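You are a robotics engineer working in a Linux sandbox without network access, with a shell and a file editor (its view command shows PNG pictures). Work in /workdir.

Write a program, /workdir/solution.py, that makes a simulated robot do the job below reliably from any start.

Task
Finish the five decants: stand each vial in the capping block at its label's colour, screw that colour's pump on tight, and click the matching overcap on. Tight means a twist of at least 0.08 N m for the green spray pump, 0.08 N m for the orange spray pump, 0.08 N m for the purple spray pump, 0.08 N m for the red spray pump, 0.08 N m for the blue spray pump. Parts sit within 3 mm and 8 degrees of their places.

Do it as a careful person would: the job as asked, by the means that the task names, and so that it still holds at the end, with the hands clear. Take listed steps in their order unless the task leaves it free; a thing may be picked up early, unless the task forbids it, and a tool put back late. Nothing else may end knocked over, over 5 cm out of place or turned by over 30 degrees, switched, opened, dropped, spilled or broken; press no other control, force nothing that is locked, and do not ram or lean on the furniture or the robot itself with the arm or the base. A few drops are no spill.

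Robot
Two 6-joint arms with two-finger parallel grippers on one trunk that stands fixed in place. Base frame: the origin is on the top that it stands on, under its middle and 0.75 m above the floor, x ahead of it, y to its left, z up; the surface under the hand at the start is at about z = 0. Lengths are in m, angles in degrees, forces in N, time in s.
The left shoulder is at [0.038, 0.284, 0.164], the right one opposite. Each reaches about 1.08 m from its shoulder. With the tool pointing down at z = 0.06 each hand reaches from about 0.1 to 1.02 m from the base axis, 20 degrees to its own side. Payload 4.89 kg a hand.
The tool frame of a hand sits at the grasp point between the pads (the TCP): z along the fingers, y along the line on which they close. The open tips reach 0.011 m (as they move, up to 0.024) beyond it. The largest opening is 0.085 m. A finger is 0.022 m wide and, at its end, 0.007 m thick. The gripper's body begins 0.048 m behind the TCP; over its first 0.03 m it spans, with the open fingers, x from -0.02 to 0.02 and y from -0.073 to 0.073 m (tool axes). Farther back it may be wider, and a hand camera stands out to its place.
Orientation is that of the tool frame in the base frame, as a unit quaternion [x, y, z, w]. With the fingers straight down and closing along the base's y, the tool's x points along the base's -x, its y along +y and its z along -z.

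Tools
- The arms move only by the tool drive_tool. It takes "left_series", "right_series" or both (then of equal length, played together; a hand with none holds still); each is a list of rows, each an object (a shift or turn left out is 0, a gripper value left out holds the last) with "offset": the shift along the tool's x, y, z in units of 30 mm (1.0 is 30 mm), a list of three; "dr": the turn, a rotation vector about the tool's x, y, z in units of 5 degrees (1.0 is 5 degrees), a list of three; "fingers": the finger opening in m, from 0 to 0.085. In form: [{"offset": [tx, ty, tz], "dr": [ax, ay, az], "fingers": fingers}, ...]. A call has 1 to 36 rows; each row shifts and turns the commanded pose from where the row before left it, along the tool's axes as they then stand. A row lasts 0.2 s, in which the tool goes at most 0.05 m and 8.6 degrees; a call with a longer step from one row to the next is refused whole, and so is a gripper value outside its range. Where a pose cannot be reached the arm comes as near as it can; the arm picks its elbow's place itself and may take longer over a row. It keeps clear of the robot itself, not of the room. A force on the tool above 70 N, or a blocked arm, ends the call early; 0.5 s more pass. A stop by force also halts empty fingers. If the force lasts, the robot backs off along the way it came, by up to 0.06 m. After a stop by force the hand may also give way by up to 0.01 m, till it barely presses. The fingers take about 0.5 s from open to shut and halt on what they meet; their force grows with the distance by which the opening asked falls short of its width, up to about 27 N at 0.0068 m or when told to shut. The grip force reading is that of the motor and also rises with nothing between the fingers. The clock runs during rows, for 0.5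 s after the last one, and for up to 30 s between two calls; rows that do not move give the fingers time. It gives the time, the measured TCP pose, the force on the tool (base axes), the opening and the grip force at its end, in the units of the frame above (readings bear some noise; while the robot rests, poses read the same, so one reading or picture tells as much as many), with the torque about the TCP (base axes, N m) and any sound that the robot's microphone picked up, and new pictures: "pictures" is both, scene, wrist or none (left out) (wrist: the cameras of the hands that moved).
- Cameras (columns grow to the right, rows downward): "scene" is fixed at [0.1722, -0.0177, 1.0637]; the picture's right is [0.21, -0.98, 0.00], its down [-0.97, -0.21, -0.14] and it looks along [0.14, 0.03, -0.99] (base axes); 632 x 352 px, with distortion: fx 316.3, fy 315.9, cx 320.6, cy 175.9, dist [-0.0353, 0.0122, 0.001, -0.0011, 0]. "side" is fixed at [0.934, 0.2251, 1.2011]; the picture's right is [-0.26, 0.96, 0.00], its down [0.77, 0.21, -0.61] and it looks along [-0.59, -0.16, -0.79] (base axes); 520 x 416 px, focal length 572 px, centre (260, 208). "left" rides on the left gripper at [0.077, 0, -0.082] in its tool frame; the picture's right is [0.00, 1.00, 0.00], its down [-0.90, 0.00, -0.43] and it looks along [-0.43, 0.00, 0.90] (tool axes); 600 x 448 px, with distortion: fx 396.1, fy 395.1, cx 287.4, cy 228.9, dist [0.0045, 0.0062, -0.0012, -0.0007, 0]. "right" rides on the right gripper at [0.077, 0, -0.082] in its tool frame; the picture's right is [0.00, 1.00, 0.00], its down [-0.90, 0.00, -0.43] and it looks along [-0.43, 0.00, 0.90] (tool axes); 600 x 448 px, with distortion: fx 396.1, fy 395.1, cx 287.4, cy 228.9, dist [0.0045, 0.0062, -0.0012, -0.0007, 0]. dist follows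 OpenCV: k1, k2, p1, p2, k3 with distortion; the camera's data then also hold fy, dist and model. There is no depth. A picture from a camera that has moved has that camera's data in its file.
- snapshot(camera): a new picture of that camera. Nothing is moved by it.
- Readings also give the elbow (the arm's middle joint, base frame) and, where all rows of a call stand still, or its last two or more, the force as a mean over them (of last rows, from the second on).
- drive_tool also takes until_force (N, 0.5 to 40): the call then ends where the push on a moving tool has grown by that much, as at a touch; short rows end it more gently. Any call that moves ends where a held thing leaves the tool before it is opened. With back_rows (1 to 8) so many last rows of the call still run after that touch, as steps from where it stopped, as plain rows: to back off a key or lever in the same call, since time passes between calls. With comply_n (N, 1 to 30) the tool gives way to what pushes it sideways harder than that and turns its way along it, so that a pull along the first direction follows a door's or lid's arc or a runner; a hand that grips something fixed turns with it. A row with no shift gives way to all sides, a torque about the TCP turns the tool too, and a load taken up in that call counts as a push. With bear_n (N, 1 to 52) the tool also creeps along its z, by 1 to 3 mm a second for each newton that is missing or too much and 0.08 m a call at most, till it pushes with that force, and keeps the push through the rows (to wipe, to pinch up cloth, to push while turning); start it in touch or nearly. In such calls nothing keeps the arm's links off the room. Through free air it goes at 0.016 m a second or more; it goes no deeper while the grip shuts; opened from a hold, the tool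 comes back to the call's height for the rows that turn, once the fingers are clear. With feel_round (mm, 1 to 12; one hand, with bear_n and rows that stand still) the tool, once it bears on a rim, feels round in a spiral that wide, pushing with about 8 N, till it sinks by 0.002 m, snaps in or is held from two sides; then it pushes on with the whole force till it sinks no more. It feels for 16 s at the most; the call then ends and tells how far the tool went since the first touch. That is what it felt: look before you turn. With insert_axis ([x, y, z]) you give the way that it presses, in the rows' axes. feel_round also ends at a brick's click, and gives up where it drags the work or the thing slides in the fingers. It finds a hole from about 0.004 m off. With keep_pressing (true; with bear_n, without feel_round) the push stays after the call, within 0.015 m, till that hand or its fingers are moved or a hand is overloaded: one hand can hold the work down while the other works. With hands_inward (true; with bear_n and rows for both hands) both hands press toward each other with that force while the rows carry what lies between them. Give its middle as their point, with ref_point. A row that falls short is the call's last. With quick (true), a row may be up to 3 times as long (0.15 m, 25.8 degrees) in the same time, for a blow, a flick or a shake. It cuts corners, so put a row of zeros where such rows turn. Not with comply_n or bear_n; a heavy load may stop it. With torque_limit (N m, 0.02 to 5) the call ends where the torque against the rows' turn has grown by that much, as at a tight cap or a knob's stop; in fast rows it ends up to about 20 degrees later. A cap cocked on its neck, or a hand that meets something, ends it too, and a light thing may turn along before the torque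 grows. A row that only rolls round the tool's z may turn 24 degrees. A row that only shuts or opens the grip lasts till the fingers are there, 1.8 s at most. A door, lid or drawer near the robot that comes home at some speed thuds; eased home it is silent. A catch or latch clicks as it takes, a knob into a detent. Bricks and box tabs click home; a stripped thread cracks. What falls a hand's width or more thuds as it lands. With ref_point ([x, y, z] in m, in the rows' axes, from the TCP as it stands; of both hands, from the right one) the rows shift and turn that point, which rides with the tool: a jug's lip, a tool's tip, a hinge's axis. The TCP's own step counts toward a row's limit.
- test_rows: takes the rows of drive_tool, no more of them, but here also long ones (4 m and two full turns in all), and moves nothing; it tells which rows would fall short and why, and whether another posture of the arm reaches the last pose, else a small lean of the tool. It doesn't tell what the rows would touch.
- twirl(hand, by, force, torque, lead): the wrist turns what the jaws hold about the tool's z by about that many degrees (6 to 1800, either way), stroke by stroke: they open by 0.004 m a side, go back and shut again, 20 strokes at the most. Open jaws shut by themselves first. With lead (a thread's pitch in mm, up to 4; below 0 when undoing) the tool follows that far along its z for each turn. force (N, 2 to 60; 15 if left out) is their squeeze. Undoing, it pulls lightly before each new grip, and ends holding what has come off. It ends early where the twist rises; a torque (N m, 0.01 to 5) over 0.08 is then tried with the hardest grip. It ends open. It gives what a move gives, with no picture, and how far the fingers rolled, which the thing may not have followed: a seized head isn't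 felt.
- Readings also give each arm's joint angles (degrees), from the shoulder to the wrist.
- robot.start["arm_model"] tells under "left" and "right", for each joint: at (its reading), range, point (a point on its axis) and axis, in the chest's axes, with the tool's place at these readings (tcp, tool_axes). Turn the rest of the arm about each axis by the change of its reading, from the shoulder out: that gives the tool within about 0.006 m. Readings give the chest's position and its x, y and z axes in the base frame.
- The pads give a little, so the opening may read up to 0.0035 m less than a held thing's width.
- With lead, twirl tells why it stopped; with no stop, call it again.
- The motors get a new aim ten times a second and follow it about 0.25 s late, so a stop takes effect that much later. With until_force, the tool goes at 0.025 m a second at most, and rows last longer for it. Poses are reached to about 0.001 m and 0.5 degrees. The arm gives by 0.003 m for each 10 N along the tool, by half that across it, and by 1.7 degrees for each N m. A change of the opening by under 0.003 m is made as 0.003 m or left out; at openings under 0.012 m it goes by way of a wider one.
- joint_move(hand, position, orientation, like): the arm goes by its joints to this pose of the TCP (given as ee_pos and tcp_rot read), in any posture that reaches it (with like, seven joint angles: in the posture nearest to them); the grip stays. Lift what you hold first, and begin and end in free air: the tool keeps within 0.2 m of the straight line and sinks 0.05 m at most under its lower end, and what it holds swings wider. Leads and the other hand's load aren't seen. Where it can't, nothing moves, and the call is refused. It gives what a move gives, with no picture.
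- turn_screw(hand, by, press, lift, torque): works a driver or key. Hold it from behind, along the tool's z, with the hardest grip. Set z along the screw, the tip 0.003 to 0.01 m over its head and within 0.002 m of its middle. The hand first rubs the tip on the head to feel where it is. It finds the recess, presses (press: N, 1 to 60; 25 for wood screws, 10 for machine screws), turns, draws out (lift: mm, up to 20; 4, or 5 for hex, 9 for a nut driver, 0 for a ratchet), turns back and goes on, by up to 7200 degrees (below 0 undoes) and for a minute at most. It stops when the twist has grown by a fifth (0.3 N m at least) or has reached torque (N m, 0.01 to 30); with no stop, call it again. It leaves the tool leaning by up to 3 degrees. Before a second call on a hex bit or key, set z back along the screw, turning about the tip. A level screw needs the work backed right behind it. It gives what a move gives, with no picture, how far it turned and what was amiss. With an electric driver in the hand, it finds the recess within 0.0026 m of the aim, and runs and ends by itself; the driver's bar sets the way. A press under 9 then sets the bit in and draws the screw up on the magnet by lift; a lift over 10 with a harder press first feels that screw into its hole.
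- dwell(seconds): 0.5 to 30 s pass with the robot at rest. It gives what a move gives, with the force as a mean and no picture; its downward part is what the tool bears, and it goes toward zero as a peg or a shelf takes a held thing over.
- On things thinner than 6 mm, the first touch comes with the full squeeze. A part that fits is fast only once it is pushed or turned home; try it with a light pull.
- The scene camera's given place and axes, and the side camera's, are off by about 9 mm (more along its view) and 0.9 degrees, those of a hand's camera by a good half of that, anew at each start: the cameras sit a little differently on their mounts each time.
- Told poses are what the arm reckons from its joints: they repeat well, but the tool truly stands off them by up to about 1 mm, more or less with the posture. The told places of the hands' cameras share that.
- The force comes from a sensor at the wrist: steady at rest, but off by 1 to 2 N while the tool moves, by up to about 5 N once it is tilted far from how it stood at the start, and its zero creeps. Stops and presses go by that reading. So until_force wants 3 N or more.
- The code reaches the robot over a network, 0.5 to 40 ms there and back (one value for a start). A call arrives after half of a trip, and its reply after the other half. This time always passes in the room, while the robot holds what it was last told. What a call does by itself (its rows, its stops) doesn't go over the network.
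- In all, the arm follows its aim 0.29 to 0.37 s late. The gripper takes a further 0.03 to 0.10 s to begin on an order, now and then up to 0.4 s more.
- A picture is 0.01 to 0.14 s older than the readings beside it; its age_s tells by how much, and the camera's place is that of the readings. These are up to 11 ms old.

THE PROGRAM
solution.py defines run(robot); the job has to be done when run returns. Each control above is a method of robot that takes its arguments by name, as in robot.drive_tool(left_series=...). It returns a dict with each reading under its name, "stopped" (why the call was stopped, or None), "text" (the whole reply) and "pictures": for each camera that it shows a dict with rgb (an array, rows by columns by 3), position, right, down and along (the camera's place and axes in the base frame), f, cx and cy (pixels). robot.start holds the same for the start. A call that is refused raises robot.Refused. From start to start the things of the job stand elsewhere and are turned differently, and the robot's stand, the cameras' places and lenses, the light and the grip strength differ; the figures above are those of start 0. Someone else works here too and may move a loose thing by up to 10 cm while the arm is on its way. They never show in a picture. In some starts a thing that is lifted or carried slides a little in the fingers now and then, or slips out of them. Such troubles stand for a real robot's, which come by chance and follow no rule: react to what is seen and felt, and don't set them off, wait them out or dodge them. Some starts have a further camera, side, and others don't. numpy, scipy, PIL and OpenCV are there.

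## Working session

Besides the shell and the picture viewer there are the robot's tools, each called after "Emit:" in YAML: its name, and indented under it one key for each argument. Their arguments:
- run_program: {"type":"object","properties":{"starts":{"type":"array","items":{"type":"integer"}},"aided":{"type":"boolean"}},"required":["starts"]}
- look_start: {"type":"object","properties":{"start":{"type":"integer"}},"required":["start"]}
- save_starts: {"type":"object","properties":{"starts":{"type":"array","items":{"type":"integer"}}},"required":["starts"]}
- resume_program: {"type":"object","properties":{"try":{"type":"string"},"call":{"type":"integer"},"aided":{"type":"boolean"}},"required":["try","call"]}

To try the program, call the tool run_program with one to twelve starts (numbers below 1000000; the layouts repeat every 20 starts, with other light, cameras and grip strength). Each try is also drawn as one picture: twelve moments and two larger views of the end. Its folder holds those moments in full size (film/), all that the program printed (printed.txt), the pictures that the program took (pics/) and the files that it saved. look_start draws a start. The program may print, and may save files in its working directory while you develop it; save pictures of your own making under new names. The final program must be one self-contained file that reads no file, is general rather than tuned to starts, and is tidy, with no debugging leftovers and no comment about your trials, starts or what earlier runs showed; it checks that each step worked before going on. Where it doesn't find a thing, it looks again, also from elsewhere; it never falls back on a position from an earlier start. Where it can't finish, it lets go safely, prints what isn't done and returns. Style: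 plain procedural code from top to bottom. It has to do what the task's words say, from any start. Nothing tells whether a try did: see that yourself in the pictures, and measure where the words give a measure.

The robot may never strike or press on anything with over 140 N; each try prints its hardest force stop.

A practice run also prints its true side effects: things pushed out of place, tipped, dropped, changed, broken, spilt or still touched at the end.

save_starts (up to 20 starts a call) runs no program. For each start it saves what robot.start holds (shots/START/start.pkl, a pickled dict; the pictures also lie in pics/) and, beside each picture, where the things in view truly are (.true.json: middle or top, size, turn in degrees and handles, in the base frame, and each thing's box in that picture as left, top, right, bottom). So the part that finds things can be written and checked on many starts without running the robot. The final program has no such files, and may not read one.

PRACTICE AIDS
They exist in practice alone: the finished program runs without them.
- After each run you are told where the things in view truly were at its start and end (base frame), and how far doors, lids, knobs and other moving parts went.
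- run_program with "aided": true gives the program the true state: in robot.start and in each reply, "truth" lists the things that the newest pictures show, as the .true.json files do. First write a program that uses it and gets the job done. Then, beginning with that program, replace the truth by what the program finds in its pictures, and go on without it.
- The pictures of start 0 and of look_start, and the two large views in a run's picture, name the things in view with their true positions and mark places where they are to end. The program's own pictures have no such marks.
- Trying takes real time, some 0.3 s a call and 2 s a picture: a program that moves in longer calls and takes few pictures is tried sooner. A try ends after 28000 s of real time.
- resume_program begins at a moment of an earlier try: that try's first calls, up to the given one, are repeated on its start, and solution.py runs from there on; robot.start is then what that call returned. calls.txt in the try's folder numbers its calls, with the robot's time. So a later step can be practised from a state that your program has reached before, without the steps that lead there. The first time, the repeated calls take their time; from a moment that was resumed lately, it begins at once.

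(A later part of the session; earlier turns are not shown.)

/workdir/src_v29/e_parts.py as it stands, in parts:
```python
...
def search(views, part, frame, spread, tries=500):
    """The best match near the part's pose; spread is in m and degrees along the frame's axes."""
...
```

```bash
cd /workdir && cat src/e_parts.py src/f_find.py; cat src/dev.py; cat rep.py lg.sh off.py ed.py
```

```text
# ---------------------------------------------------------------- vials, pumps and overcaps

def part_at(kind, colour, place, turn):
    return SimpleNamespace(kind=kind, colour=colour, place=np.array(place, float), turn=turn)


def coloured_middle(kind):
    return UP * (np.mean(LABEL[1:]) if kind == 'vial' else SECTIONS[kind][-1][2] / 2)


def middle_of(part):
    return part.place + part.turn.apply(coloured_middle(part.kind))


def surface(kind):
    """Points on a part's coloured faces, with normals as long as the area they stand for."""
    cells = []
    if kind == 'vial':
        half, low, high = LABEL
        shares = np.linspace(-0.83, 0.83, 6)
        for out in map(heading, (0, 90, 180, 270)):
            cells += [(out * VIAL_HALF + np.cross(UP, out) * half * a + UP * (high - low) / 2 * b
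                       + coloured_middle(kind), out) for a in shares for b in shares]
        return np.stack(cells, 1)
    outs = [heading(angle) for angle in range(0, 360, 30)]
    for radius, low, high in SECTIONS[kind]:
        count = int(np.ceil((high - low) / 0.004))
        for z in low + (np.arange(count) + 0.5) * (high - low) / count:
            cells += [(out * radius + UP * z, out * radius * (high - low) / count / 2) for out in outs]
    for (radius, *ends), side in ((SECTIONS[kind][0], 0), (SECTIONS[kind][-1], 1)):
        cells += [(out * radius * share + UP * ends[side], UP * (2 * side - 1) * radius ** 2 / 8)
                  for out in outs for share in (0.5, 0.87)]
    return np.stack(cells, 1)


def outline(kind, eye):
    """Points, normals and tangents of the edges where a part's colour ends, seen from the eye."""
    edges = []
    if kind == 'vial':
        half, low, high = LABEL
        for out in map(heading, (0, 90, 180, 270)):
            middle = out * VIAL_HALF + coloured_middle(kind)
            if (eye - middle) @ out > 0.25 * np.linalg.norm(eye - middle):
                edges += rectangle_edges(middle, (np.cross(UP, out), UP), (half, (high - low) / 2),
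                                         (6, 8))
        return np.stack(edges, 1) if edges else np.zeros((3, 0, 3))
    bearing = np.degrees(np.arctan2(eye[1], eye[0]))
    for radius, low, high in SECTIONS[kind]:
        for out in map(heading, bearing + np.arange(0, 360, 12)):
            edges += [(out * radius + UP * z, out + UP * side, np.cross(UP, out))
                      for z, side in ((low, -1), (high, 1))]
        spread = np.degrees(np.arccos(min(radius / np.hypot(*eye[:2]), 1)))
        for out in map(heading, (bearing - spread, bearing + spread)):
            edges += [(out * radius + UP * z, out, UP) for z in np.arange(low + 0.001, high, 0.002)]
    points, outs, tangents = np.stack(edges, 1)
    normals = np.cross(tangents, points - eye)
    normals *= (np.sign((normals * outs).sum(1)) / np.linalg.norm(normals, axis=1))[:, None]
    rays = points + 0.0003 * normals - eye
    nearest = -(rays[:, :2] @ eye[:2]) / (rays[:, :2] ** 2).sum(1)
    free = np.ones(len(rays), bool)
    for radius, low, high in SECTIONS[kind]:
        ends = np.sort((np.array([[low], [high]]) - eye[2]) / (rays[:, 2] + 1e-12), 0)
        free &= np.hypot(*(eye[:2] + np.clip(nearest, *ends)[:, None] * rays[:, :2]).T) > radius
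    return points[free], normals[free], tangents[free]


def likeness(views, part, places, turns):
    """For many poses at once, how much of the part's colour lies where its faces would show."""
    points, normals = surface(part.kind)
    spins = turns.as_matrix().transpose(0, 2, 1)
    points, normals = points @ spins + places[:, None], normals @ spins
    total = np.zeros(len(places))
    for view in views:
        area = np.clip(((view.place - points) * normals).sum(2), 0, None)
        pixels = project(view, points)
        seen = sample(evidence(view, part.colour), pixels) * in_frame(view, pixels, 0)
        total += (area * seen).sum(1) / (area.sum(1).mean() + 1e-12)
    return total / len(views)


def search(views, part, frame, spread, tries=500):
    """The best match near the part's pose; spread is in m and degrees along the frame's axes."""
    random = np.random.default_rng(0)
    middle = coloured_middle(part.kind)
    steps = random.uniform(-1, 1, (tries, 6))
    for scale in np.geomspace(0.25, 0.02, 8):
        turns = Rotation.from_rotvec(frame.apply(steps[:, 3:] * spread[3:]), degrees=True) * part.turn
        places = middle_of(part) + frame.apply(steps[:, :3] * spread[:3]) - turns.apply(middle)
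        ranks = np.argsort(-likeness(views, part, places, turns))
        steps = steps[random.choice(ranks[:tries // 12], 250)] + random.normal(0, scale, (250, 6))
        steps = np.clip(steps, -1, 1)
    return part_at(part.kind, part.colour, places[ranks[0]], turns[ranks[0]])


def refine(views, part, prior, frame, trust):
    """Fit the part's outline to the pictures, trusting the prior pose to so many m and degrees.

    The result's support is the share of its outline that the pictures bear out.
    """
    def posed(x):
        turn = Rotation.from_rotvec(frame.apply(x[3:] * trust[3:]), degrees=True) * prior.turn
        middle = middle_of(prior) + frame.apply(x[:3] * trust[:3])
        return middle - turn.apply(coloured_middle(part.kind)), turn

    def errors(x):
        place, turn = posed(x)
        return np.concatenate([((project(view, turn.apply(points) + place) - pixels) * across).sum(1)
                               for view, points, pixels, across in found] + [x])

    place, turn = part.place, part.turn
    x = np.r_[frame.inv().apply(middle_of(part) - middle_of(prior)),
              frame.inv().apply((turn * prior.turn.inv()).as_rotvec(degrees=True))] / trust
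    for reach in (4, 3, 2):
        found, expected = [], 0
        for view in views:
            points, normals, tangents = outline(part.kind, turn.inv().apply(view.place - place))
            if len(points):
                pixels, across, clear = find_edges(view, part.colour, turn.apply(points) + place,
                                                   turn.apply(normals), turn.apply(tangents), reach)
                found.append((view, points[clear], pixels[clear], across[clear]))
                expected += in_frame(view, pixels).sum()
        x = least_squares(errors, x, loss='soft_l1', f_scale=0.5, x_scale='jac', max_nfev=15).x
        place, turn = posed(x)
    fitted = part_at(part.kind, part.colour, place, turn)
    fitted.support = (abs(errors(x)[:-6]) < 0.9).sum() / max(expected, 25)
    return fitted



# ---------------------------------------------------------------- finding the parts

def lean(part):
    return np.degrees(np.arccos(np.clip(part.turn.apply(UP)[2], -1, 1)))


def seated(kind, colour):
    """The part as it should sit in its decant."""
    return part_at(kind, colour, [*pocket(colour)[:2], SEAT_LEVEL[kind]], upright(rig.block[3]))


def in_block(point):
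    """Whether the point lies in the body of the block."""
    local = upright(-rig.block[3]).apply(point - rig.block[:3])
    return abs(local[0]) < 0.115 and abs(local[1]) < 0.037 and local[2] < 0.003


def colouring(views, part):
    """How well the part's colour shows on it, from -1 to 1, in the views that it lies in."""
    seeing = [view for view in views if in_frame(view, project(view, middle_of(part)), 15)]
    if len(seeing) < min(2, len(views)):
        return -1
    return likeness(seeing, part, part.place[None], Rotation.concatenate([part.turn]))[0]


def sightings(views, colour):
    """Points on which the views best agree that something small there has the colour."""
    haze = [cv2.GaussianBlur(evidence(view, colour), (0, 0), 4) for view in views]
    spots = []
    for view in views:
        for rim in blobs(view, colour):
            if 0.005 < np.ptp(on_level(view, rim, 0.04), axis=0).max() < 0.06:
                ray = np.concatenate([on_level(view, rim.mean(0), z)
                                      for z in np.arange(0.004, 0.08, 0.002)])
                votes = sum(sample(image, project(other, ray))
                            for other, image in zip(views, haze) if other is not view)
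                spots.append((votes.max(), ray[votes.argmax()]))
    kept = []
    for _, spot in sorted(spots, key=lambda vote: -vote[0]):
        if (spot[0] > 0.05 and not in_block(spot)
                and all(np.linalg.norm(spot - other) > 0.012 for other in kept)):
            kept.append(spot)
    return kept[:5]


def standing_near(views, kind, colour, spot):
    """The part upright near the spot, on a level where it can rest, or None."""
    level = upright(0)
    guess = part_at(kind, colour, spot - coloured_middle(kind), level)
    found = search(views, guess, level, np.array([0.014, 0.014, 0.014, 0, 0, 45 * (kind == 'vial')]))
    found = refine(views, found, found, level, np.array([0.003, 0.003, 0.003, 0.3, 0.3, 10]))
    rest = min(REST_LEVELS[kind], key=lambda z: abs(z - found.place[2]))
    if abs(rest - found.place[2]) > 0.004:
        return None
    prior = part_at(kind, colour, [*found.place[:2], rest], found.turn)
    return refine(views, prior, prior, level, np.array([0.003, 0.003, 0.0001, 0.2, 0.2, 10]))


def leaning_near(views, kind, colour, spot):
    """The part leaning near the spot, or None."""
    level = upright(0)
    guess = part_at(kind, colour, spot - coloured_middle(kind), level)
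    found = search(views, guess, level, np.array([0.014, 0.014, 0.014, 45, 45, 45 * (kind == 'vial')]),
                   tries=3000)
    found = search(views, found, level, np.array([0.003, 0.003, 0.003, 12, 12, 12]))
    found = refine(views, found, found, level, np.array([0.003, 0.003, 0.003, 10, 10, 10]))
    others = [rig.loose.get((other, colour)) or seated(other, colour) for other in GRASPS]
    apart = min(np.linalg.norm(middle_of(other) - middle_of(found)) for other in others)
    return found if apart > 0.007 and lean(found) < MOST_LEAN else None


def identify(views, kind, colour, fits):
    """The part as the views best bear it out, or None."""
    found = [fit(views, kind, colour, spot) for spot in sightings(views, colour) for fit in fits]
    for part in found:  # dev
        if part:  # dev
            note('cand', kind, colour, np.round(part.place * 1e3, 1), 'lean %.0f' % lean(part), 's %.2f' % part.support, True, 'L %.2f' % colouring(views, part))
    found = [part for part in found if part and part.support > 0.5 and colouring(views, part) > 0.1]
    return max(found, key=lambda part: part.support - 0.1 * (lean(part) > 4), default=None)


def look_round(y, tilt):
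    """Views of the stretch of desk about y, from as many sides as the hand gets to."""
    target = np.array([WORK_X, np.clip(y, *WORK_Y), 0.04])
    views = []
    for yaw in (180, 225, 270, 315) if rig.pose[3] < 250 else (315, 270, 225, 180):
        with suppress(Trouble):
            travel(viewpoint(target, yaw, tilt, 0.27), fingers=0.085)
            tag('survey')
            views.append(look())
    return views


def survey(wanted, stretches, fits):
    """Look round one stretch after another until the wanted parts are known.

    Their fellows are noted anew as well, since a holder is moved with all that is in it.
    """
    tilt = SURVEY_TILT[wanted[0][0]]
    for y in stretches:
        missing = [name for name in wanted if name not in rig.loose]
        if not missing:
            return
        fellows = [name for name in rig.loose if SURVEY_TILT[name[0]] == tilt]
        views = look_round(y, tilt)
        for name in (fellows + missing) * (len(views) > 1):
            part = identify(views, *name, fits if name in missing else [standing_near])
            if part:
                rig.loose[name] = part


def desk_stretches(kind):
    """Where along the desk to look for a kind of part, the likeliest place first."""
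    side = 1 if kind == 'vial' else -1
    return [rig.block[1] + side * offset for offset in (0.23, 0.13, 0.33, 0.0, -0.15, -0.3)]


def find_again(kind, colour):
    """Find a part that is no longer as it was: under the hand first, then anywhere."""
    rig.loose.pop((kind, colour), None)
    survey([(kind, colour)], [rig.pose[1]] + desk_stretches(kind), [standing_near, leaning_near])


# ================= development wrapper (not part of the final program)
import pickle as _pickle, time as _time, traceback as _tb
DEV = SimpleNamespace(n=0, truth={}, tag='', recs=[], log=None, shown={})
def note(*a): print('   >>', *a, file=DEV.log, flush=True)
def tag(t): DEV.tag = t
def _truth(r):
    for t in r.get('truth', []):
        DEV.truth[t['name']] = t
        key = (tuple(t['centre']), t['yaw'], t['tilt'])
        old = DEV.shown.get(t['name'])
        if old is None or np.abs(np.subtract(old[0], key[0])).max() > 0.0011 or abs(old[2] - key[2]) > 1 or abs(wrap(old[1] - key[1])) > 2:
            DEV.shown[t['name']] = key
            rel = ''
            if DEV.n and np.linalg.norm(np.array(t['centre']) - rig.reply['right_ee_pos']) < 0.05:
                rel = 'rel' + str(np.round((np.array(t['centre']) - rig.reply['right_ee_pos']) * 1e3, 1).tolist())
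            print('      T', t['name'], np.round(np.array(t['centre']) * 1e3).astype(int).tolist(), t['yaw'], t['tilt'], rel, file=DEV.log)
class _Proxy:
    def __init__(s, robot): s._r = robot; s.start = robot.start; s.Refused = robot.Refused
    def __getattr__(s, name):
        fn = getattr(s._r, name)
        def call(**k):
            r = fn(**k); DEV.n += 1
            if name == 'test_rows':
                if 'every row' not in r['text']: print(f"#{DEV.n} test", r['text'][:170].replace('\n', ' '), file=DEV.log)
            elif name == 'snapshot':
                print(f"#{DEV.n} pic {DEV.tag}", file=DEV.log); _truth(r)
                p = {a: b for a, b in r['pictures'][k['camera']].items() if a != 'rgb'}
                DEV.recs.append(dict(n=DEV.n, tag=DEV.tag, pic=p, reply={a: b for a, b in rig.reply.items() if a.startswith('right_')}, truth=r.get('truth'),
                                     mount=getattr(rig, 'mount', None), cast=getattr(rig, 'cast', None), block=getattr(rig, 'block', None), order=getattr(rig, 'order', None)))
                DEV.tag = ''
            else:
                M = Rotation.from_quat(r['right_tcp_rot']).as_matrix()
                extra = [l for l in r['text'].split('\n') if not l.startswith(('left_', 'right_', 'chest', 'clock', 'stopped')) and 'joints allow' not in l]
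                opts = {a: b for a, b in k.items() if 'series' not in a and a != 'hand'}
                print(f"#{DEV.n} {r['clock']:.0f}s {name[:5]} {opts or ''} {np.round(np.array(r['right_ee_pos']) * 1e3, 1).tolist()} yaw={np.degrees(np.arctan2(M[1, 0], M[0, 0])) % 360:.1f} z={np.round(np.degrees(M[:2, 2]), 1).tolist()} F={r['right_ft_force']} Tz={r['right_wrist_torque'][2]} w={r['right_grip_width'] * 1e3:.1f} {r['stopped'] or ''} {extra or ''}".replace(', ', ','), file=DEV.log, flush=True)
            return r
        return call
_run = run
def run(robot):
    DEV.log = open('log.txt', 'w'); t0 = _time.time(); _truth(robot.start)
    try:
        _run(_Proxy(robot))
    except Exception:
        print(_tb.format_exc()[-700:]); note(_tb.format_exc())
    finally:
        _pickle.dump(DEV.recs, open('recs.pkl', 'wb')); note('real time', round(_time.time() - t0), 'cpu', round(_time.process_time()))
import sys,re,glob
for run in sys.argv[1:]:
  for d in sorted(glob.glob("runs/%03d_start%s"%(int(run.split('.')[0]),run.split('.')[1] if '.' in run else '*'))):
    print('##',d,end=''); line=''
    L=open(d+'/log.txt').read().split('\n'); pg=None
    for l in L:
        m=re.match(r'\s+>> (.*)',l)
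        if 'feel_round' in l: line+=' FEEL'; continue
        if 'left the tool' in l: line+=' LEFT(%s)'%l[:60]
        if 'heard' in l and 'snap' not in l: line+=' '+re.search(r'heard.*',l)[0]
        if not m: continue
        t=m[1]
        if t.startswith('====='):
            w=t.split(); line+=('\n' if w[2]=='green' else ' |')+' '+w[1][0].upper()+w[2][0]+':'
        elif t.startswith('height'): line+=' h'+'%.0f'%float(t.split()[1])
        elif t.startswith('grip'): pg=t
        elif t.startswith('SLID'): line+=' SLID'+re.sub(r'\s+',' ',pg[4:])
        elif t.startswith('turned'):
            if int(t.split()[1])>300: line+=' t'+t.split()[1]
        elif t.startswith('resists'): v=list(map(float,t[9:].strip(' []').split())); line+=' r%d:%.2f'%(len(v),max(v,default=0))
        elif t.startswith(('standing','sits')):
            s,Lk=map(float,re.search(r's (\S+) L (\S+)',t).groups())
            if s+Lk<0.95: line+=' %s(s%.2f,L%.2f)'%(t[:3],s,Lk)
        elif t.startswith('edges'):
            a,b,c=map(int,t.split()[1:])
            if a<0.68*b or c<16: line+=' E%d/%d/%d'%(a,b,c)
        elif t.startswith('NOTE top'): line+='' if 0.7<float(t[9:])<2 else ' top'+t[9:]
        elif t.startswith('tint'):
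            if float(t[5:])<1.5: line+=' '+t
        elif t.startswith('block'):
            v=list(map(float,t[t.index('[')+1:-1].split())); v[3]=(v[3]+180)%360-180
            if max(map(abs,v))>1.2: line+=' B'+str([round(x,1) for x in v])
        elif t.startswith(('TROUBLE','FAILED','STOPPED','real','Traceback','NOTE')): line+=' <'+t+'>'
    print(line)
#!/bin/sh
# lg.sh run_dir_suffix 'from' 'to' 
awk "/$2/{f=1} /$3/{f=0} f" runs/$1/log.txt | sed 's/stopped in row \([0-9]*\) (right hand): the force on the tool changed by as much as was asked; the commanded pose now lies on the row.s line,as far along as the tool got/STOP\1/' | cut -c1-${4:-200}
import glob,pickle,os,sys,numpy as np,cv2
from PIL import Image,ImageDraw
import solution as S
from solution import *
np.set_printoptions(precision=2,suppress=True,linewidth=170)
if os.path.exists("v/a.png"): os.remove("v/a.png")
VN=dict(zip(COLOURS,('citrus','amber','violet','cedar','marine')))
def tname(kind,c): return {'vial':VN[c]+' decant vial','pump':c+' spray pump','cap':c+' overcap'}[kind]
def rdir(run): return glob.glob("runs/%03d_start%s"%(int(str(run).split(".")[0]),str(run).split(".")[1] if "." in str(run) else "*"))[0]
def recs(run):
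    d=rdir(run); R=pickle.load(open(d+'/recs.pkl','rb'))
    fs=sorted((f for f in glob.glob(d+'/pics/*.png') if not os.path.basename(f).startswith('000')),key=lambda f:int(os.path.basename(f).split('_')[0]))
    assert len(fs)>=len(R),(len(fs),len(R))
    fs=fs[len(fs)-len(R):]
    last=None
    for r,f in zip(R[::-1],fs[::-1]):
        r['file']=f; r["run"]=run
        r['T']={t['name']:t for t in (r['truth'] or [])}
    return R
def view(r,mount=None):
    rig.reply=r['reply']; rig.order=r['order']; rig.block=r['block']
    rig.mount=r['mount'] if mount is None else mount
    v=camera_view({**r['pic'],'rgb':np.array(Image.open(r['file']).convert('RGB'))})
    return remounted(v,rig.mount)
def sheet(ims,cols,out='v/a.png',labels=None,sc=1):
    ims=[Image.fromarray(np.ascontiguousarray(i)) for i in ims]
    ims=[i.resize((int(i.width*sc),int(i.height*sc)),Image.BICUBIC) for i in ims]
    w=max(i.width for i in ims);h=max(i.height for i in ims)
    W=Image.new('RGB',(w*cols,h*((len(ims)+cols-1)//cols)))
    for k,im in enumerate(ims):
        if labels: ImageDraw.Draw(im).text((3,3),str(labels[k]),fill=(255,255,0))
        W.paste(im,((k%cols)*w,(k//cols)*h))
    W.save(out)
_cal={}
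def prep(run):
    R=recs(run); f=rdir(run)+'/cal.pkl'
    if R[-1].get('cast') is None:
        if not os.path.exists(f):
            for r in R: r['order']=R[-1]['order']
            rig.cast=np.zeros(2,'f4')
            use=[r for r in R[1:] if r['tag']=='' and r['n']<40] + ([r for r in R if r['n'] in(68,168,45)] if str(run)=='12' else [])
            x=solve_mount([view(r,np.zeros(6)) for r in use]); rig.block=x[6:]
            vs=[view(r,x[:6]) for r in use]; rig.block=x[6:]; pickle.dump((x,colour_cast(vs)),open(f,'wb'))
        x,cast=pickle.load(open(f,'rb'))
        for r in R: r['mount']=x[:6]; r['order']=R[-1]['order']; r['cast']=cast
    rig.cast=R[-1]['cast']
    return R
KIND={'vial':'vial','pump':'pump','cap':'overcap','overcap':'overcap'}
def tpart(r,kind,c):
    t=r['T'].get(tname('cap' if kind=='overcap' else kind,c))
    if t is None: return None
    z=t['centre'][2]+{'vial':-0.0275,'pump':0.0043,'overcap':-0.0135}[kind]
    p=part_at(kind,c,[*t['centre'][:2],z],Rotation.from_euler('z',t['yaw'],degrees=True)); p.tilt=t['tilt']; return p
def overlay(v,p,sc=4,half=45,gamma=0.7):
    c=project(v,p.place+p.turn.apply(coloured_middle(p.kind))).round().astype(int)
    im=cv2.warpAffine(v.rgb,np.array([[sc,0,-(c[0]-half)*sc],[0,sc,-(c[1]-half)*sc]],float),(2*half*sc,2*half*sc),flags=cv2.INTER_CUBIC)
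    im=(255*(np.clip(im,0,255)/255)**gamma).astype('u1')
    P,N,T=outline(p.kind,p.turn.inv().apply(v.place-p.place))
    if len(P):
        W=p.turn.apply(P)+p.place; px,_,ok=find_edges(v,p.colour,W,p.turn.apply(N),p.turn.apply(T),2)
        for q in project(v,W): cv2.circle(im,tuple(((q-c+half)*sc).round().astype(int).tolist()),1,(0,255,255),-1)
        for q in px[ok]: cv2.circle(im,tuple(((q-c+half)*sc).round().astype(int).tolist()),1,(255,255,255),-1)
    return im
I=Rotation.identity()
if __name__=='__main__':
    # off.py cols scale crop|- run:n,n,n ...
    cols,sc,crop=int(sys.argv[1]),float(sys.argv[2]),sys.argv[3]; ims=[];lab=[]
    for a in sys.argv[4:]:
        run,ns=a.split(':'); R=recs(run)
        for n in ns.split(','):
            for r in R:
                if (n.isdigit() and r['n']==int(n)) or (not n.isdigit() and n.replace('_',' ') in r['tag']):
                    im=Image.open(r['file']).convert('RGB')
                    if crop!='-': im=im.crop(tuple(map(int,crop.split(','))))
                    ims.append(np.array(im)); lab.append(f"{run}#{r['n']} {r['tag']}")
    sheet(ims,cols,labels=lab,sc=sc)
def sub(f,a,b,n=1):
    s=open('src/'+f).read(); assert s.count(a)>=1,(f,a); open('src/'+f,'w').write(s.replace(a,b) if n==0 else s.replace(a,b,n))
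def between(f,a,b,new):
    s=open('src/'+f).read(); i=s.index(a); j=s.index(b,i) if b else len(s); open('src/'+f,'w').write(s[:i]+new+s[j:])
```

```bash
cd /workdir && ./lg.sh 030_start130 '===== pump orange' '===== pump purple' 230 | head -60; python off.py 2 1.4 - 30.130:269 30.130:over_pump
```

```text
   >> ===== pump orange
#258 310s drive  [258.4,-288.2,115.8] yaw=95.0 z=[0.2,0.3] F=[-0.5,0.3,0.2] Tz=0.0 w=25.2  
#259 pic hover pump orange
   >> standing pump orange [ 256.7 -288.4   39.5] moved [ 0.2 -0.4  0. ] s 0.96 L 0.94
#260 311s drive  [258.4,-288.2,115.8] yaw=95.0 z=[0.2,0.3] F=[-0.4,0.4,0.3] Tz=0.01 w=25.2  
#261 314s drive {'until_force': 4} [257.9,-288.7,66.2] yaw=95.0 z=[0.2,0.3] F=[-0.5,0.4,0.3] Tz=0.01 w=25.2  
#262 315s drive  [257.9,-288.7,66.2] yaw=95.0 z=[0.2,0.3] F=[-0.6,0.3,0.6] Tz=0.0 w=13.3  
#263 pic held pump orange
   >> standing pump orange [ 258.7 -288.2   39.5] moved [1.9 0.2 0. ] s 0.72 L 0.75
   >> grasp [0.3 0.7 0.5]
#264 317s drive  [258.5,-288.6,110.0] yaw=95.0 z=[0.1,0.2] F=[-0.2,-0.3,-0.8] Tz=-0.02 w=13.3  
#268 323s drive  [273.1,49.3,165.4] yaw=218.2 z=[0.2,-0.5] F=[-0.1,-0.6,-0.3] Tz=-0.01 w=13.3  
#269 pic over pump orange
   >> edges 153 154 44
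   >> block [ 0.21  0.28  0.29 -0.1 ]
   >> grip [ 0.  -0.2 -5.4] 18.6 [0.9  0.78 0.98]
   >> SLID
#270 325s drive  [279.1,53.2,157.2] yaw=218.0 z=[-13.7,-12.2] F=[-0.1,0.1,0.2] Tz=-0.01 w=13.3  
   >> aim error [ 0.6 -0.3]
#271 330s drive {'until_force': 3.5} [278.6,52.6,94.2] yaw=218.0 z=[-13.8,-12.2] F=[-0.2,0.5,1.1] Tz=0.01 w=12.7 STOP21 
   >> height 1.6
#272 331s drive  [279.3,53.3,94.1] yaw=218.1 z=[-13.4,-12.0] F=[0.8,0.4,0.9] Tz=-0.02 w=22.4  
#273 332s drive  [279.1,52.9,119.0] yaw=218.1 z=[-13.4,-12.0] F=[0.0,0.4,0.0] Tz=-0.01 w=22.4  
#274 333s drive  [279.0,53.2,139.8] yaw=218.2 z=[-13.8,-12.2] F=[0.0,-0.1,0.4] Tz=-0.04 w=22.4  
#278 336s drive  [273.0,50.2,139.7] yaw=217.8 z=[-0.1,0.2] F=[-0.8,0.2,-0.3] Tz=-0.01 w=22.4  
#279 pic after pump orange
   >> edges 144 146 41
   >> block [-0.05 -0.26 -0.    0.03]
   >> tint 0.87
   >> TROUBLE it does not show in its place
#280 337s drive  [273.0,50.2,139.7] yaw=217.8 z=[-0.1,0.2] F=[-0.8,0.1,-0.3] Tz=0.0 w=32.4  
#281 338s drive  [273.1,50.2,165.1] yaw=217.8 z=[-0.1,0.2] F=[0.0,-0.2,-0.6] Tz=-0.02 w=32.4  
#282 339s drive  [273.1,50.2,164.9] yaw=217.8 z=[-0.1,0.2] F=[0.2,-0.1,-0.7] Tz=-0.02 w=32.4  
#284 342s drive  [226.4,50.3,213.1] yaw=180.1 z=[8.3,-0.1] F=[-0.4,0.0,-0.1] Tz=-0.01 w=84.8  
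#285 pic survey
#287 345s drive  [235.0,29.9,213.3] yaw=224.9 z=[5.8,5.5] F=[-0.5,0.2,-0.4] Tz=0.0 w=84.8  
#288 pic survey
#290 348s drive  [255.1,21.6,213.4] yaw=269.8 z=[0.2,7.9] F=[-0.8,0.6,-0.3] Tz=-0.03 w=84.8  
#291 pic survey
#293 351s drive  [274.9,29.8,213.3] yaw=315.0 z=[-5.4,5.7] F=[-1.0,-0.1,0.3] Tz=-0.02 w=84.8  
#294 pic survey
   >> cand overcap orange [ 211.3 -139.1   20. ] lean 0 s 1.00 True L -1.00
   >> cand overcap orange [246.4 213.4  20. ] lean 0 s 0.18 True L -0.79
   >> cand overcap purple [ 271.8 -155.5   20. ] lean 0 s 0.75 True L -1.00
   >> cand overcap blue [183.7 -39.1  20. ] lean 2 s 0.23 True L 0.40
   >> cand pump orange [254.9  61.7  16.3] lean 29 s 0.35 True L -0.13
   >> cand pump orange [293.1  65.9  38.6] lean 27 s 0.63 True L -0.43
   >> cand pump orange [249.9  54.4  33.8] lean 18 s 0.38 True L -0.14
#296 378s drive  [274.1,-234.8,214.1] yaw=315.0 z=[-5.4,5.7] F=[-0.4,0.3,-0.2] Tz=-0.02 w=84.8  
#297 pic survey
#299 381s drive  [254.9,-243.2,213.2] yaw=269.9 z=[0.2,7.8] F=[-0.2,0.9,-0.1] Tz=-0.01 w=84.8  
#300 pic survey
#302 384s drive  [235.2,-235.1,213.8] yaw=225.2 z=[5.6,5.7] F=[-0.6,-0.1,-0.1] Tz=-0.02 w=84.8  
#303 pic survey
#305 387s drive  [225.9,-214.5,213.4] yaw=180.1 z=[7.8,0.1] F=[-0.2,-0.3,0.2] Tz=-0.01 w=84.8  
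#306 pic survey
   >> cand pump purple [ 261.8 -140.2   40. ] lean 0 s 0.92 True L 0.70
   >> cand pump purple [256.4 -12.8  40. ] lean 0 s 0.23 True L -0.30
   >> cand pump red [ 259.4 -250.8   39.9] lean 0 s 0.96 True L 0.82
   >> cand pump blue [ 261.  -177.2   39.8] lean 0 s 0.99 True L 0.71
```

View /workdir/v/a.png

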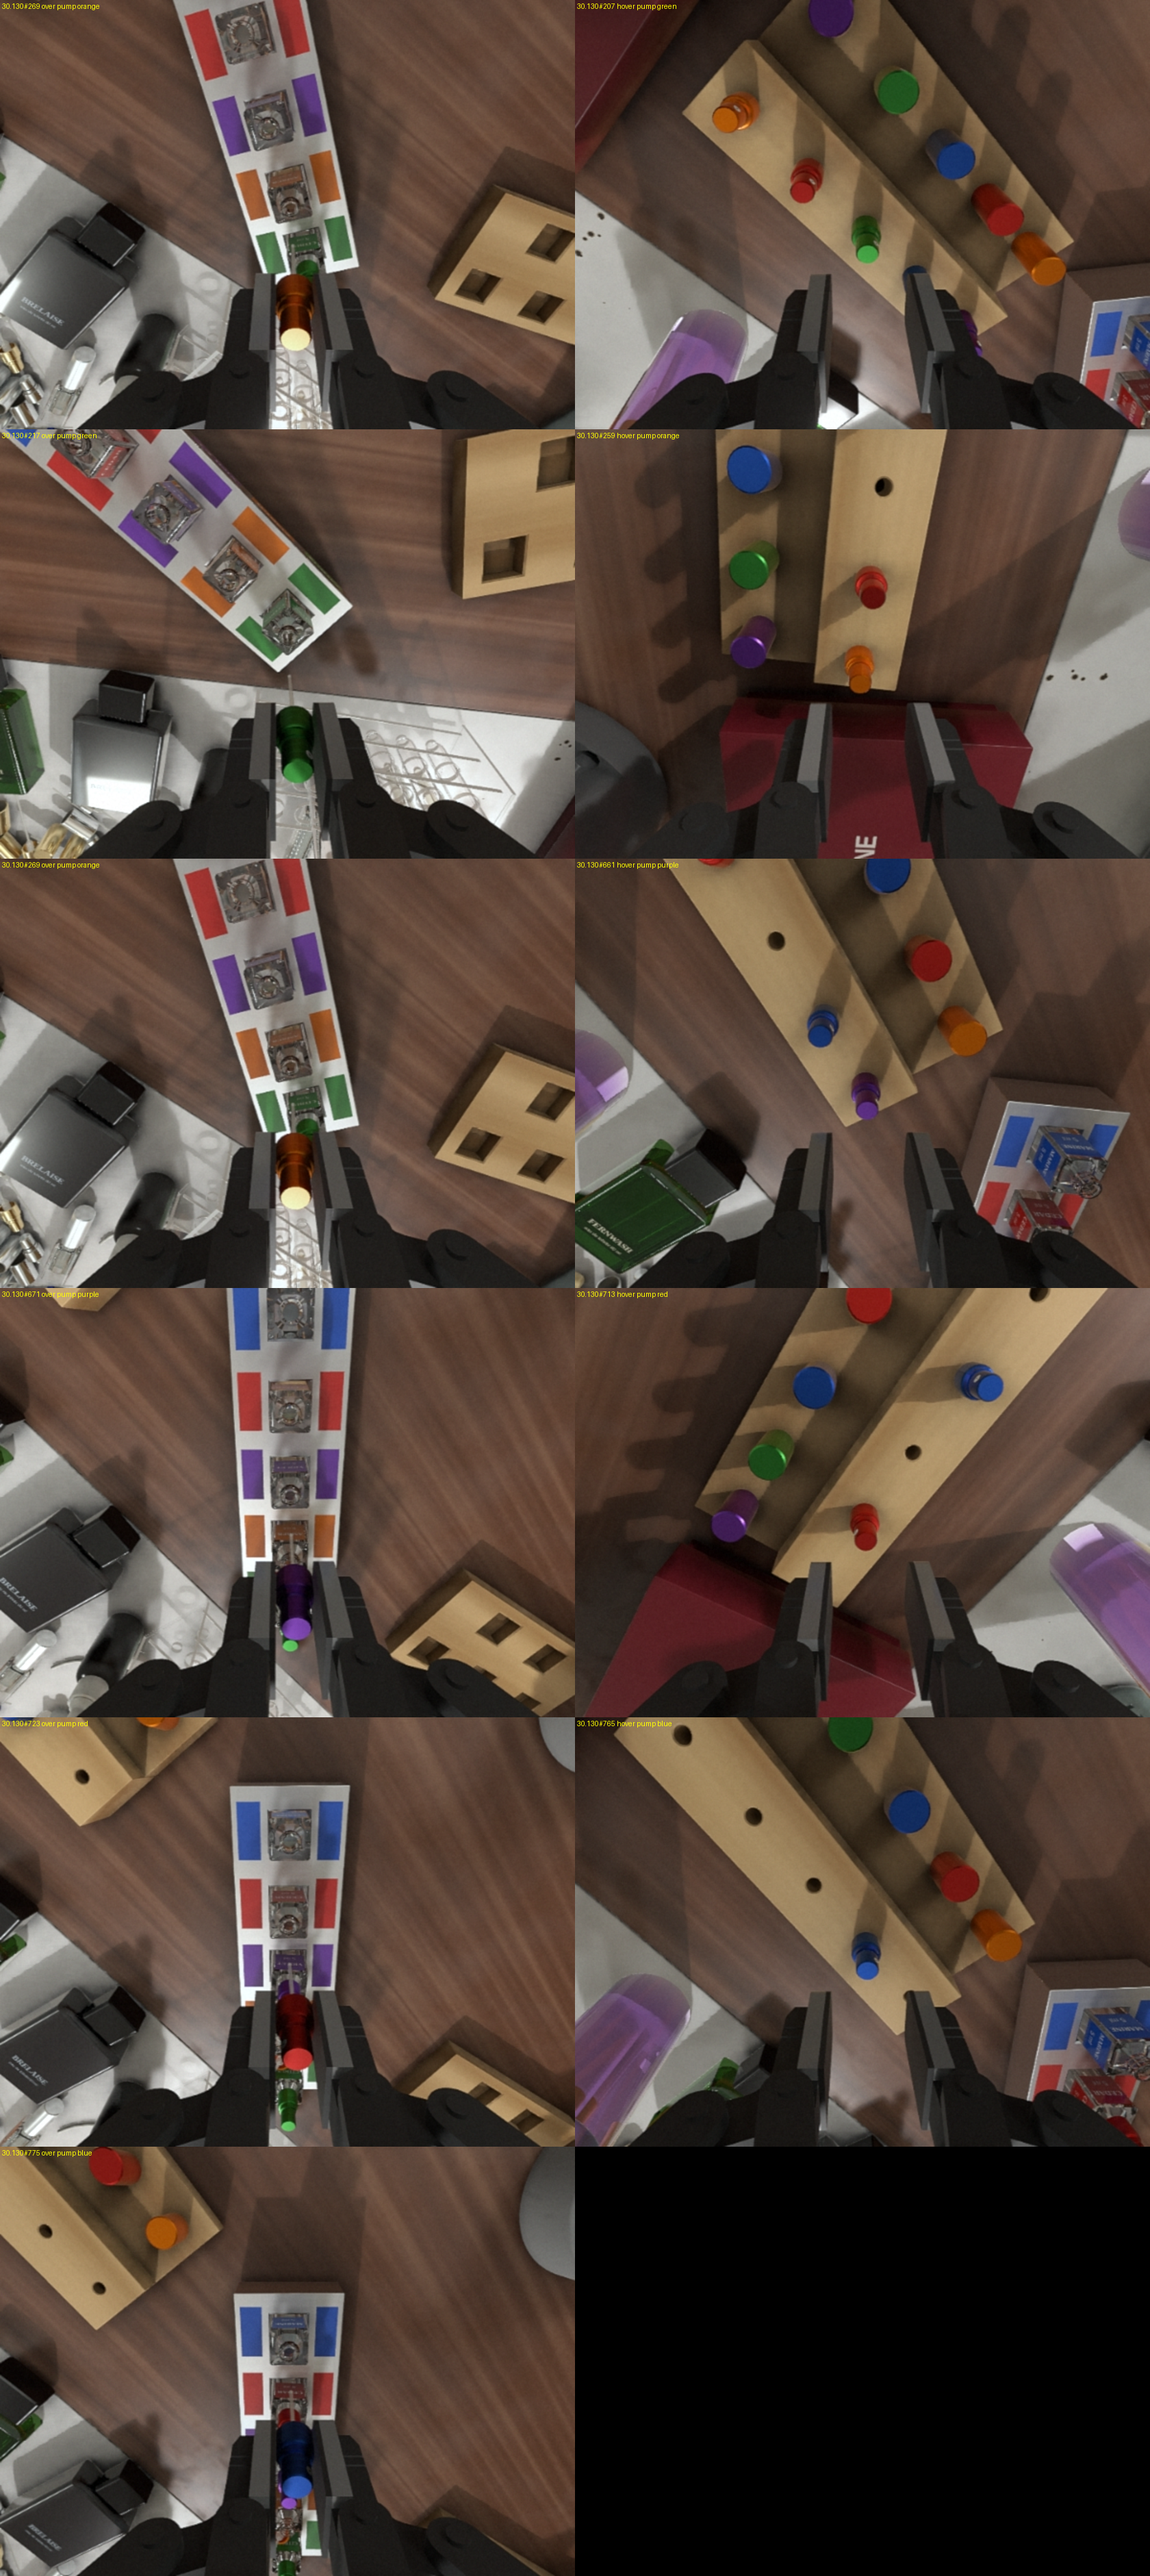

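```bash
cd /workdir && python - <<'E'
import glob,re
import numpy as np
rows=[]
for d in sorted(glob.glob('runs/0[23]*_start*')):
    try: L=open(d+'/log.txt').read().split('\n')
    except: continue
    cur=''
    for i,l in enumerate(L):
        if '=====' in l: cur=l.split('=====')[1].strip()
        m=re.search(r'>> grip \[(.*?)\] (\S+) \[(.*?)\]',l)
        if m:
            sl=list(map(float,m[1].split())); sw=float(m[2]); sc=list(map(float,m[3].split()))
            slid='SLID' in L[i+1]
            hs=[re.search(r'height (\S+)',x)[1] for x in L[i:i+8] if '>> height' in x]
            rows.append((d[5:],cur,sl,sw,sc,slid,hs))
print(len(rows))
for r in rows:
    if r[5] and r[0]>'024': print(r)
print()
for k in ('vial','pump','overcap'):
    a=np.array([r[4] for r in rows if r[1].startswith(k) and not r[5] and len(r[4])==3 and r[0]>'024'])
    print(k,len(a),np.percentile(a[:,0],[0,1,5,50]).round(2), 'margin',np.percentile(a[:,1:].max(1)-a[:,0],[50,95,99,100]).round(2))
E
```

```text
696
('027_start100', 'vial orange', [-0.0, -0.2, -10.7], 3.1, [0.63, 1.27, 1.2], True, ['20.2'])
('027_start101', 'vial red', [0.0, -0.3, -2.4], 1.2, [1.2, 1.2, 1.2], True, ['0.1'])
('027_start102', 'vial orange', [-0.0, 0.1, -1.7], 0.1, [1.2, 1.08, 1.08], True, ['0.7'])
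('027_start102', 'overcap purple', [-0.0, 0.3, 1.7], 0.3, [1.25, 1.13, 1.13], True, ['10.3'])
('027_start105', 'vial green', [-0.0, -0.2, -15.5], 1.2, [0.35, 1.19, 1.19], True, ['1.3'])
('027_start109', 'overcap blue', [-0.0, 0.1, 1.7], 0.6, [1.16, 1.07, 1.07], True, ['9.8'])
('028_start105', 'vial orange', [0.0, -0.0, -1.8], 1.4, [0.92, 1.22, 1.26], True, ['4.3'])
('028_start44', 'vial blue', [-0.0, 0.0, -16.5], 0.5, [0.13, 1.42, 1.22], True, ['1.3'])
('028_start47', 'vial green', [-0.0, 0.1, -2.9], 1.9, [1.12, 1.28, 0.8], True, ['19.2'])
('029_start115', 'vial green', [0.0, 0.6, -2.3], 1.5, [0.72, 1.26, 1.11], True, ['18.1'])
('029_start115', 'vial orange', [0.0, 0.0, -2.7], 1.6, [0.62, 1.03, 1.03], True, ['4.3'])
('029_start118', 'vial green', [0.0, -0.1, -15.9], 15.0, [0.25, 0.98, 1.26], True, ['15.5'])
('029_start120', 'vial green', [0.0, 0.1, -2.0], 1.4, [1.22, 1.24, 1.13], True, ['18.7'])
('029_start120', 'vial blue', [0.0, -0.1, -1.7], 6.4, [1.36, 1.23, 1.11], True, ['18.1'])
('030_start123', 'vial red', [0.0, -0.0, -7.7], 2.9, [0.5, 1.27, 1.27], True, ['-1.0'])
('030_start125', 'vial green', [0.0, -0.1, -2.5], 2.7, [0.8, 1.23, 1.27], True, ['17.3'])
('030_start130', 'pump orange', [0.0, -0.2, -5.4], 18.6, [0.9, 0.78, 0.98], True, ['1.6'])
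('030_start141', 'overcap purple', [-0.0, 1.4, 0.8], 2.1, [0.89, 1.12, 1.15], True, ['11.3'])
('030_start141', 'overcap red', [-0.0, -0.1, 1.6], 3.1, [1.46, 1.33, 1.31], True, ['-0.9'])

vial 212 [0.94 1.09 1.2  1.4 ] margin [-0.12 -0.08 -0.05 -0.01]
pump 191 [0.85 0.99 1.1  1.41] margin [-0.12 -0.1  -0.09 -0.06]
overcap 274 [0.86 0.96 1.06 1.32] margin [-0.12 -0.09 -0.05  0.4 ]
```

```bash
cd /workdir && python rep.py 27 29 30 | grep -E '^##| Og:' | cut -c1-300
```

```text
## runs/027_start100
 Og: h0 | Oo: sta(s0.68,L0.20) h10 | Op: h10 top5.1 FEEL | Or: h1 | Ob: h10 <real time 903 cpu 60>
## runs/027_start101
 Og: h10 | Oo: h10 | Op: h10 | Or: h1 | Ob: h1 <real time 871 cpu 56>
## runs/027_start102
 Og: h10 | Oo: h10 | Op: SLID [-0. 0.3 1.7] 0.3 [1.25 1.13 1.13] h10 | Or: h10 | Ob: h9 top0.7 <real time 843 cpu 55>
## runs/027_start103
 Og: h0 top0.6 | Oo: h0 | Op: h8 top0.7 | Or: h1 top0.7 | Ob: h1 top0.5 <real time 850 cpu 58>
## runs/027_start104
 Og: h10 | Oo: h1 | Op: h11 | Or: h10 top10.7 FEEL | Ob: h10 <real time 787 cpu 59>
## runs/027_start105
 Og: h10 | Oo: h0 | Op: h10 | Or: h10 | Ob: h10 <real time 1014 cpu 57>
## runs/027_start106
 Og: h11 | Oo: h11 top0.7 | Op: h11 top10.2 FEEL top10.5 FEEL top0.7 | Or: h1 top0.5 | Ob: h1 top0.3 <real time 874 cpu 61>
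## runs/027_start107
 Og: h0 | Oo: h10 | Op: h10 top0.7 | Or: h-0 top-0.3 | Ob: h10 <real time 806 cpu 59>
## runs/027_start108
 Og: h11 | Oo: h10 | Op: h11 | Or: h10 | Ob: h1 <real time 819 cpu 59>
## runs/027_start109
## runs/027_start110
 Og: h10 | Oo: h10 | Op: sta(s0.43,L0.37) h11 | Or: h10 | Ob: h10 <real time 816 cpu 60>
## runs/027_start111
 Og: h1 | Oo: h11 | Op: h1 | Or: h10 | Ob: h11 <real time 930 cpu 55>
## runs/029_start112
 Og: h1 | Oo: h1 | Op: h10 | Or: h10 | Ob: h1 <real time 695 cpu 55>
## runs/029_start113
 Og: h10 | Oo: h11 | Op: h11 | Or: h11 | Ob: h11 <real time 640 cpu 51>
## runs/029_start114
 Og: h10 | Oo: h1 | Op: h10 | Or: h10 | Ob: h10 <real time 631 cpu 50>
## runs/029_start115
 Og: h11 | Oo: h10 | Op: h-0 top0.6 | Or: h1 | Ob: h0 top0.6 <real time 656 cpu 52>
## runs/029_start116
 Og: h10 | Oo: h10 | Op: h0 | Or: h9 | Ob: h11 <real time 633 cpu 51>
## runs/029_start117
 Og: h10 | Oo: h1 | Op: h10 | Or: h1 | Ob: h10 tint 1.36 <real time 876 cpu 51>
## runs/029_start118
 Og: h0 | Oo: h10 | Op: h9 | Or: h-0 | Ob: h9 <real time 709 cpu 54>
## runs/029_start119
 Og: h11 top11.0 FEEL top11.0 FEEL | Oo: h11 | Op: h10 | Or: h10 | Ob: h11 <real time 794 cpu 56>
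## runs/029_start120
 Og: h1 | Oo: h10 top11.1 FEEL | Op: h0 | Or: h9 | Ob: h10 <real time 728 cpu 51>
## runs/029_start121
 Og: h10 | Oo: h10 | Op: h10 top11.5 FEEL top11.2 FEEL top11.5 FEEL <TROUBLE the overcap does not click on> | Or: h10 | Ob: h10 <real time 874 cpu 124>
## runs/029_start122
 Og: h1 | Oo: h10 | Op: h10 | Or: h1 | Ob: h0 top0.1 <real time 654 cpu 53>
## runs/029_start129
 Og: h1 | Oo: h10 | Op: h0 | Or: h10 | Ob: h11 <real time 734 cpu 52>
## runs/030_start123
 Og: h11 FEEL h2 | Oo: h11 FEEL h11 FEEL h2 top2.0 | Op: h11 FEEL h11 FEEL h11 h11 FEEL h12 FEEL h11 h11 FEEL h11 FEEL h11 <TROUBLE it does not go in> h-0 h12 FEEL h12 FEEL h2 top2.0 | Or: h11 FEEL h11 FEEL h1 | Ob: h11 FEEL h12 FEEL h11 h11 FEEL h11 FEEL h11 h15 FEEL h12 FEEL h12 <TROUBLE it does n
## runs/030_start124
 Og: h10 FEEL h10 FEEL h11 h10 FEEL h1 | Oo: h1 | Op: h10 FEEL h10 FEEL h10 h14 FEEL h10 FEEL h10 h10 FEEL h10 FEEL h10 <TROUBLE it does not go in> h-0 h11 FEEL h11 FEEL h10 h10 FEEL h1 | Or: h10 FEEL h10 FEEL h11 h10 FEEL h10 FEEL h11 h14 FEEL h10 FEEL h11 <TROUBLE it does not go in> h-0 h10 FEEL h
## runs/030_start125
 Og: h10 FEEL h10 FEEL h10 h10 FEEL h0 | Oo: h11 FEEL h1 | Op: h10 FEEL h0 | Or: h10 FEEL h1 | Ob: h10 FEEL h1 <real time 793 cpu 56>
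## runs/030_start126
 Og: h10 FEEL h1 | Oo: h9 FEEL h9 FEEL h9 h9 FEEL h-0 | Op: h10 FEEL h10 FEEL h11 h10 FEEL h0 | Or: h10 FEEL h10 FEEL h11 h10 FEEL h0 | Ob: h10 FEEL h10 FEEL h11 h10 FEEL h1 <real time 927 cpu 60>
## runs/030_start127
 Og: h10 FEEL h0 | Oo: h10 FEEL h0 | Op: h11 FEEL h10 FEEL h11 h10 FEEL h11 FEEL h11 h11 FEEL h11 FEEL h11 <TROUBLE it does not go in> h0 h14 FEEL h11 FEEL h11 h14 FEEL h11 FEEL h11 h10 FEEL h10 FEEL h11 <TROUBLE it does not go in> h-0 h10 FEEL h10 FEEL h1 | Or: h10 FEEL h10 FEEL h0 | Ob: h10 FEEL h
## runs/030_start128
 Og: h10 FEEL h10 FEEL h8 h10 FEEL h10 FEEL h10 h10 FEEL h10 FEEL h10 <TROUBLE it does not go in> h-0 h10 FEEL h1 | Oo: h10 FEEL h0 | Op: h10 FEEL h10 FEEL h11 h11 FEEL h10 FEEL h11 h14 FEEL h11 FEEL h11 <TROUBLE it does not go in> h-0 h13 FEEL h10 FEEL h10 h24 FEEL h24 FEEL h24 h10 FEEL h10 FEEL h1
## runs/030_start130
 Og: h10 FEEL h10 FEEL h10 h10 FEEL h10 FEEL h9 h10 FEEL h10 FEEL h-0 | Op: sta(s0.40,L0.41) h13 FEEL h13 FEEL h10 h13 FEEL h11 FEEL h10 h0 | Or: h10 FEEL h11 FEEL h1 | Ob: h10 FEEL h10 FEEL h10 h10 FEEL h10 FEEL h1 <real time 1880 cpu 636>
## runs/030_start131
 Og: h11 FEEL h11 FEEL h11 h1 | Oo: sta(s0.60,L0.30) h11 FEEL h11 FEEL h11 h11 FEEL h12 FEEL h4 | Op: h1 | Or: h11 FEEL h2 top2.0 | Ob: h1 top2.1 <real time 1004 cpu 58>
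## runs/030_start132
 Og: h10 FEEL h10 FEEL h11 h10 FEEL h0 | Oo: h10 FEEL h10 FEEL h11 h10 FEEL h1 | Op: h10 FEEL h10 FEEL h10 h10 FEEL h1 | Or: h10 FEEL h10 FEEL h11 h10 FEEL h1 | Ob: h10 FEEL h11 FEEL h1 <real time 1091 cpu 61>
## runs/030_start133
 Og: h1 | Oo: h1 | Op: h1 | Or: h11 FEEL h1 | Ob: h11 FEEL h11 FEEL h10 h11 FEEL h11 FEEL h11 h10 FEEL h1 <real time 1072 cpu 59>
## runs/030_start141
 Og: h1 | Oo: h11 FEEL h1 | Op: h11 FEEL h11 FEEL h12 h11 FEEL h11 FEEL h11 h11 FEEL h11 FEEL h11 <TROUBLE it does not go in> h0 h14 FEEL h11 FEEL h10 h14 FEEL h14 FEEL h14 SLID [-0. 1.4 0.8] 2.1 [0.89 1.12 1.15] h11 FEEL h11 FEEL h12 <TROUBLE it does not go in> h-0 h23 FEEL h10 FEEL h10 h23 FEEL h0
## runs/030_start149
 Og: h10 FEEL h11 FEEL h10 h10 FEEL h11 FEEL h0 | Oo: h10 FEEL h0 | Op: h10 FEEL h11 FEEL h1 | Or: h10 FEEL h10 FEEL h1 | Ob: h11 FEEL h1 <real time 854 cpu 59>
```

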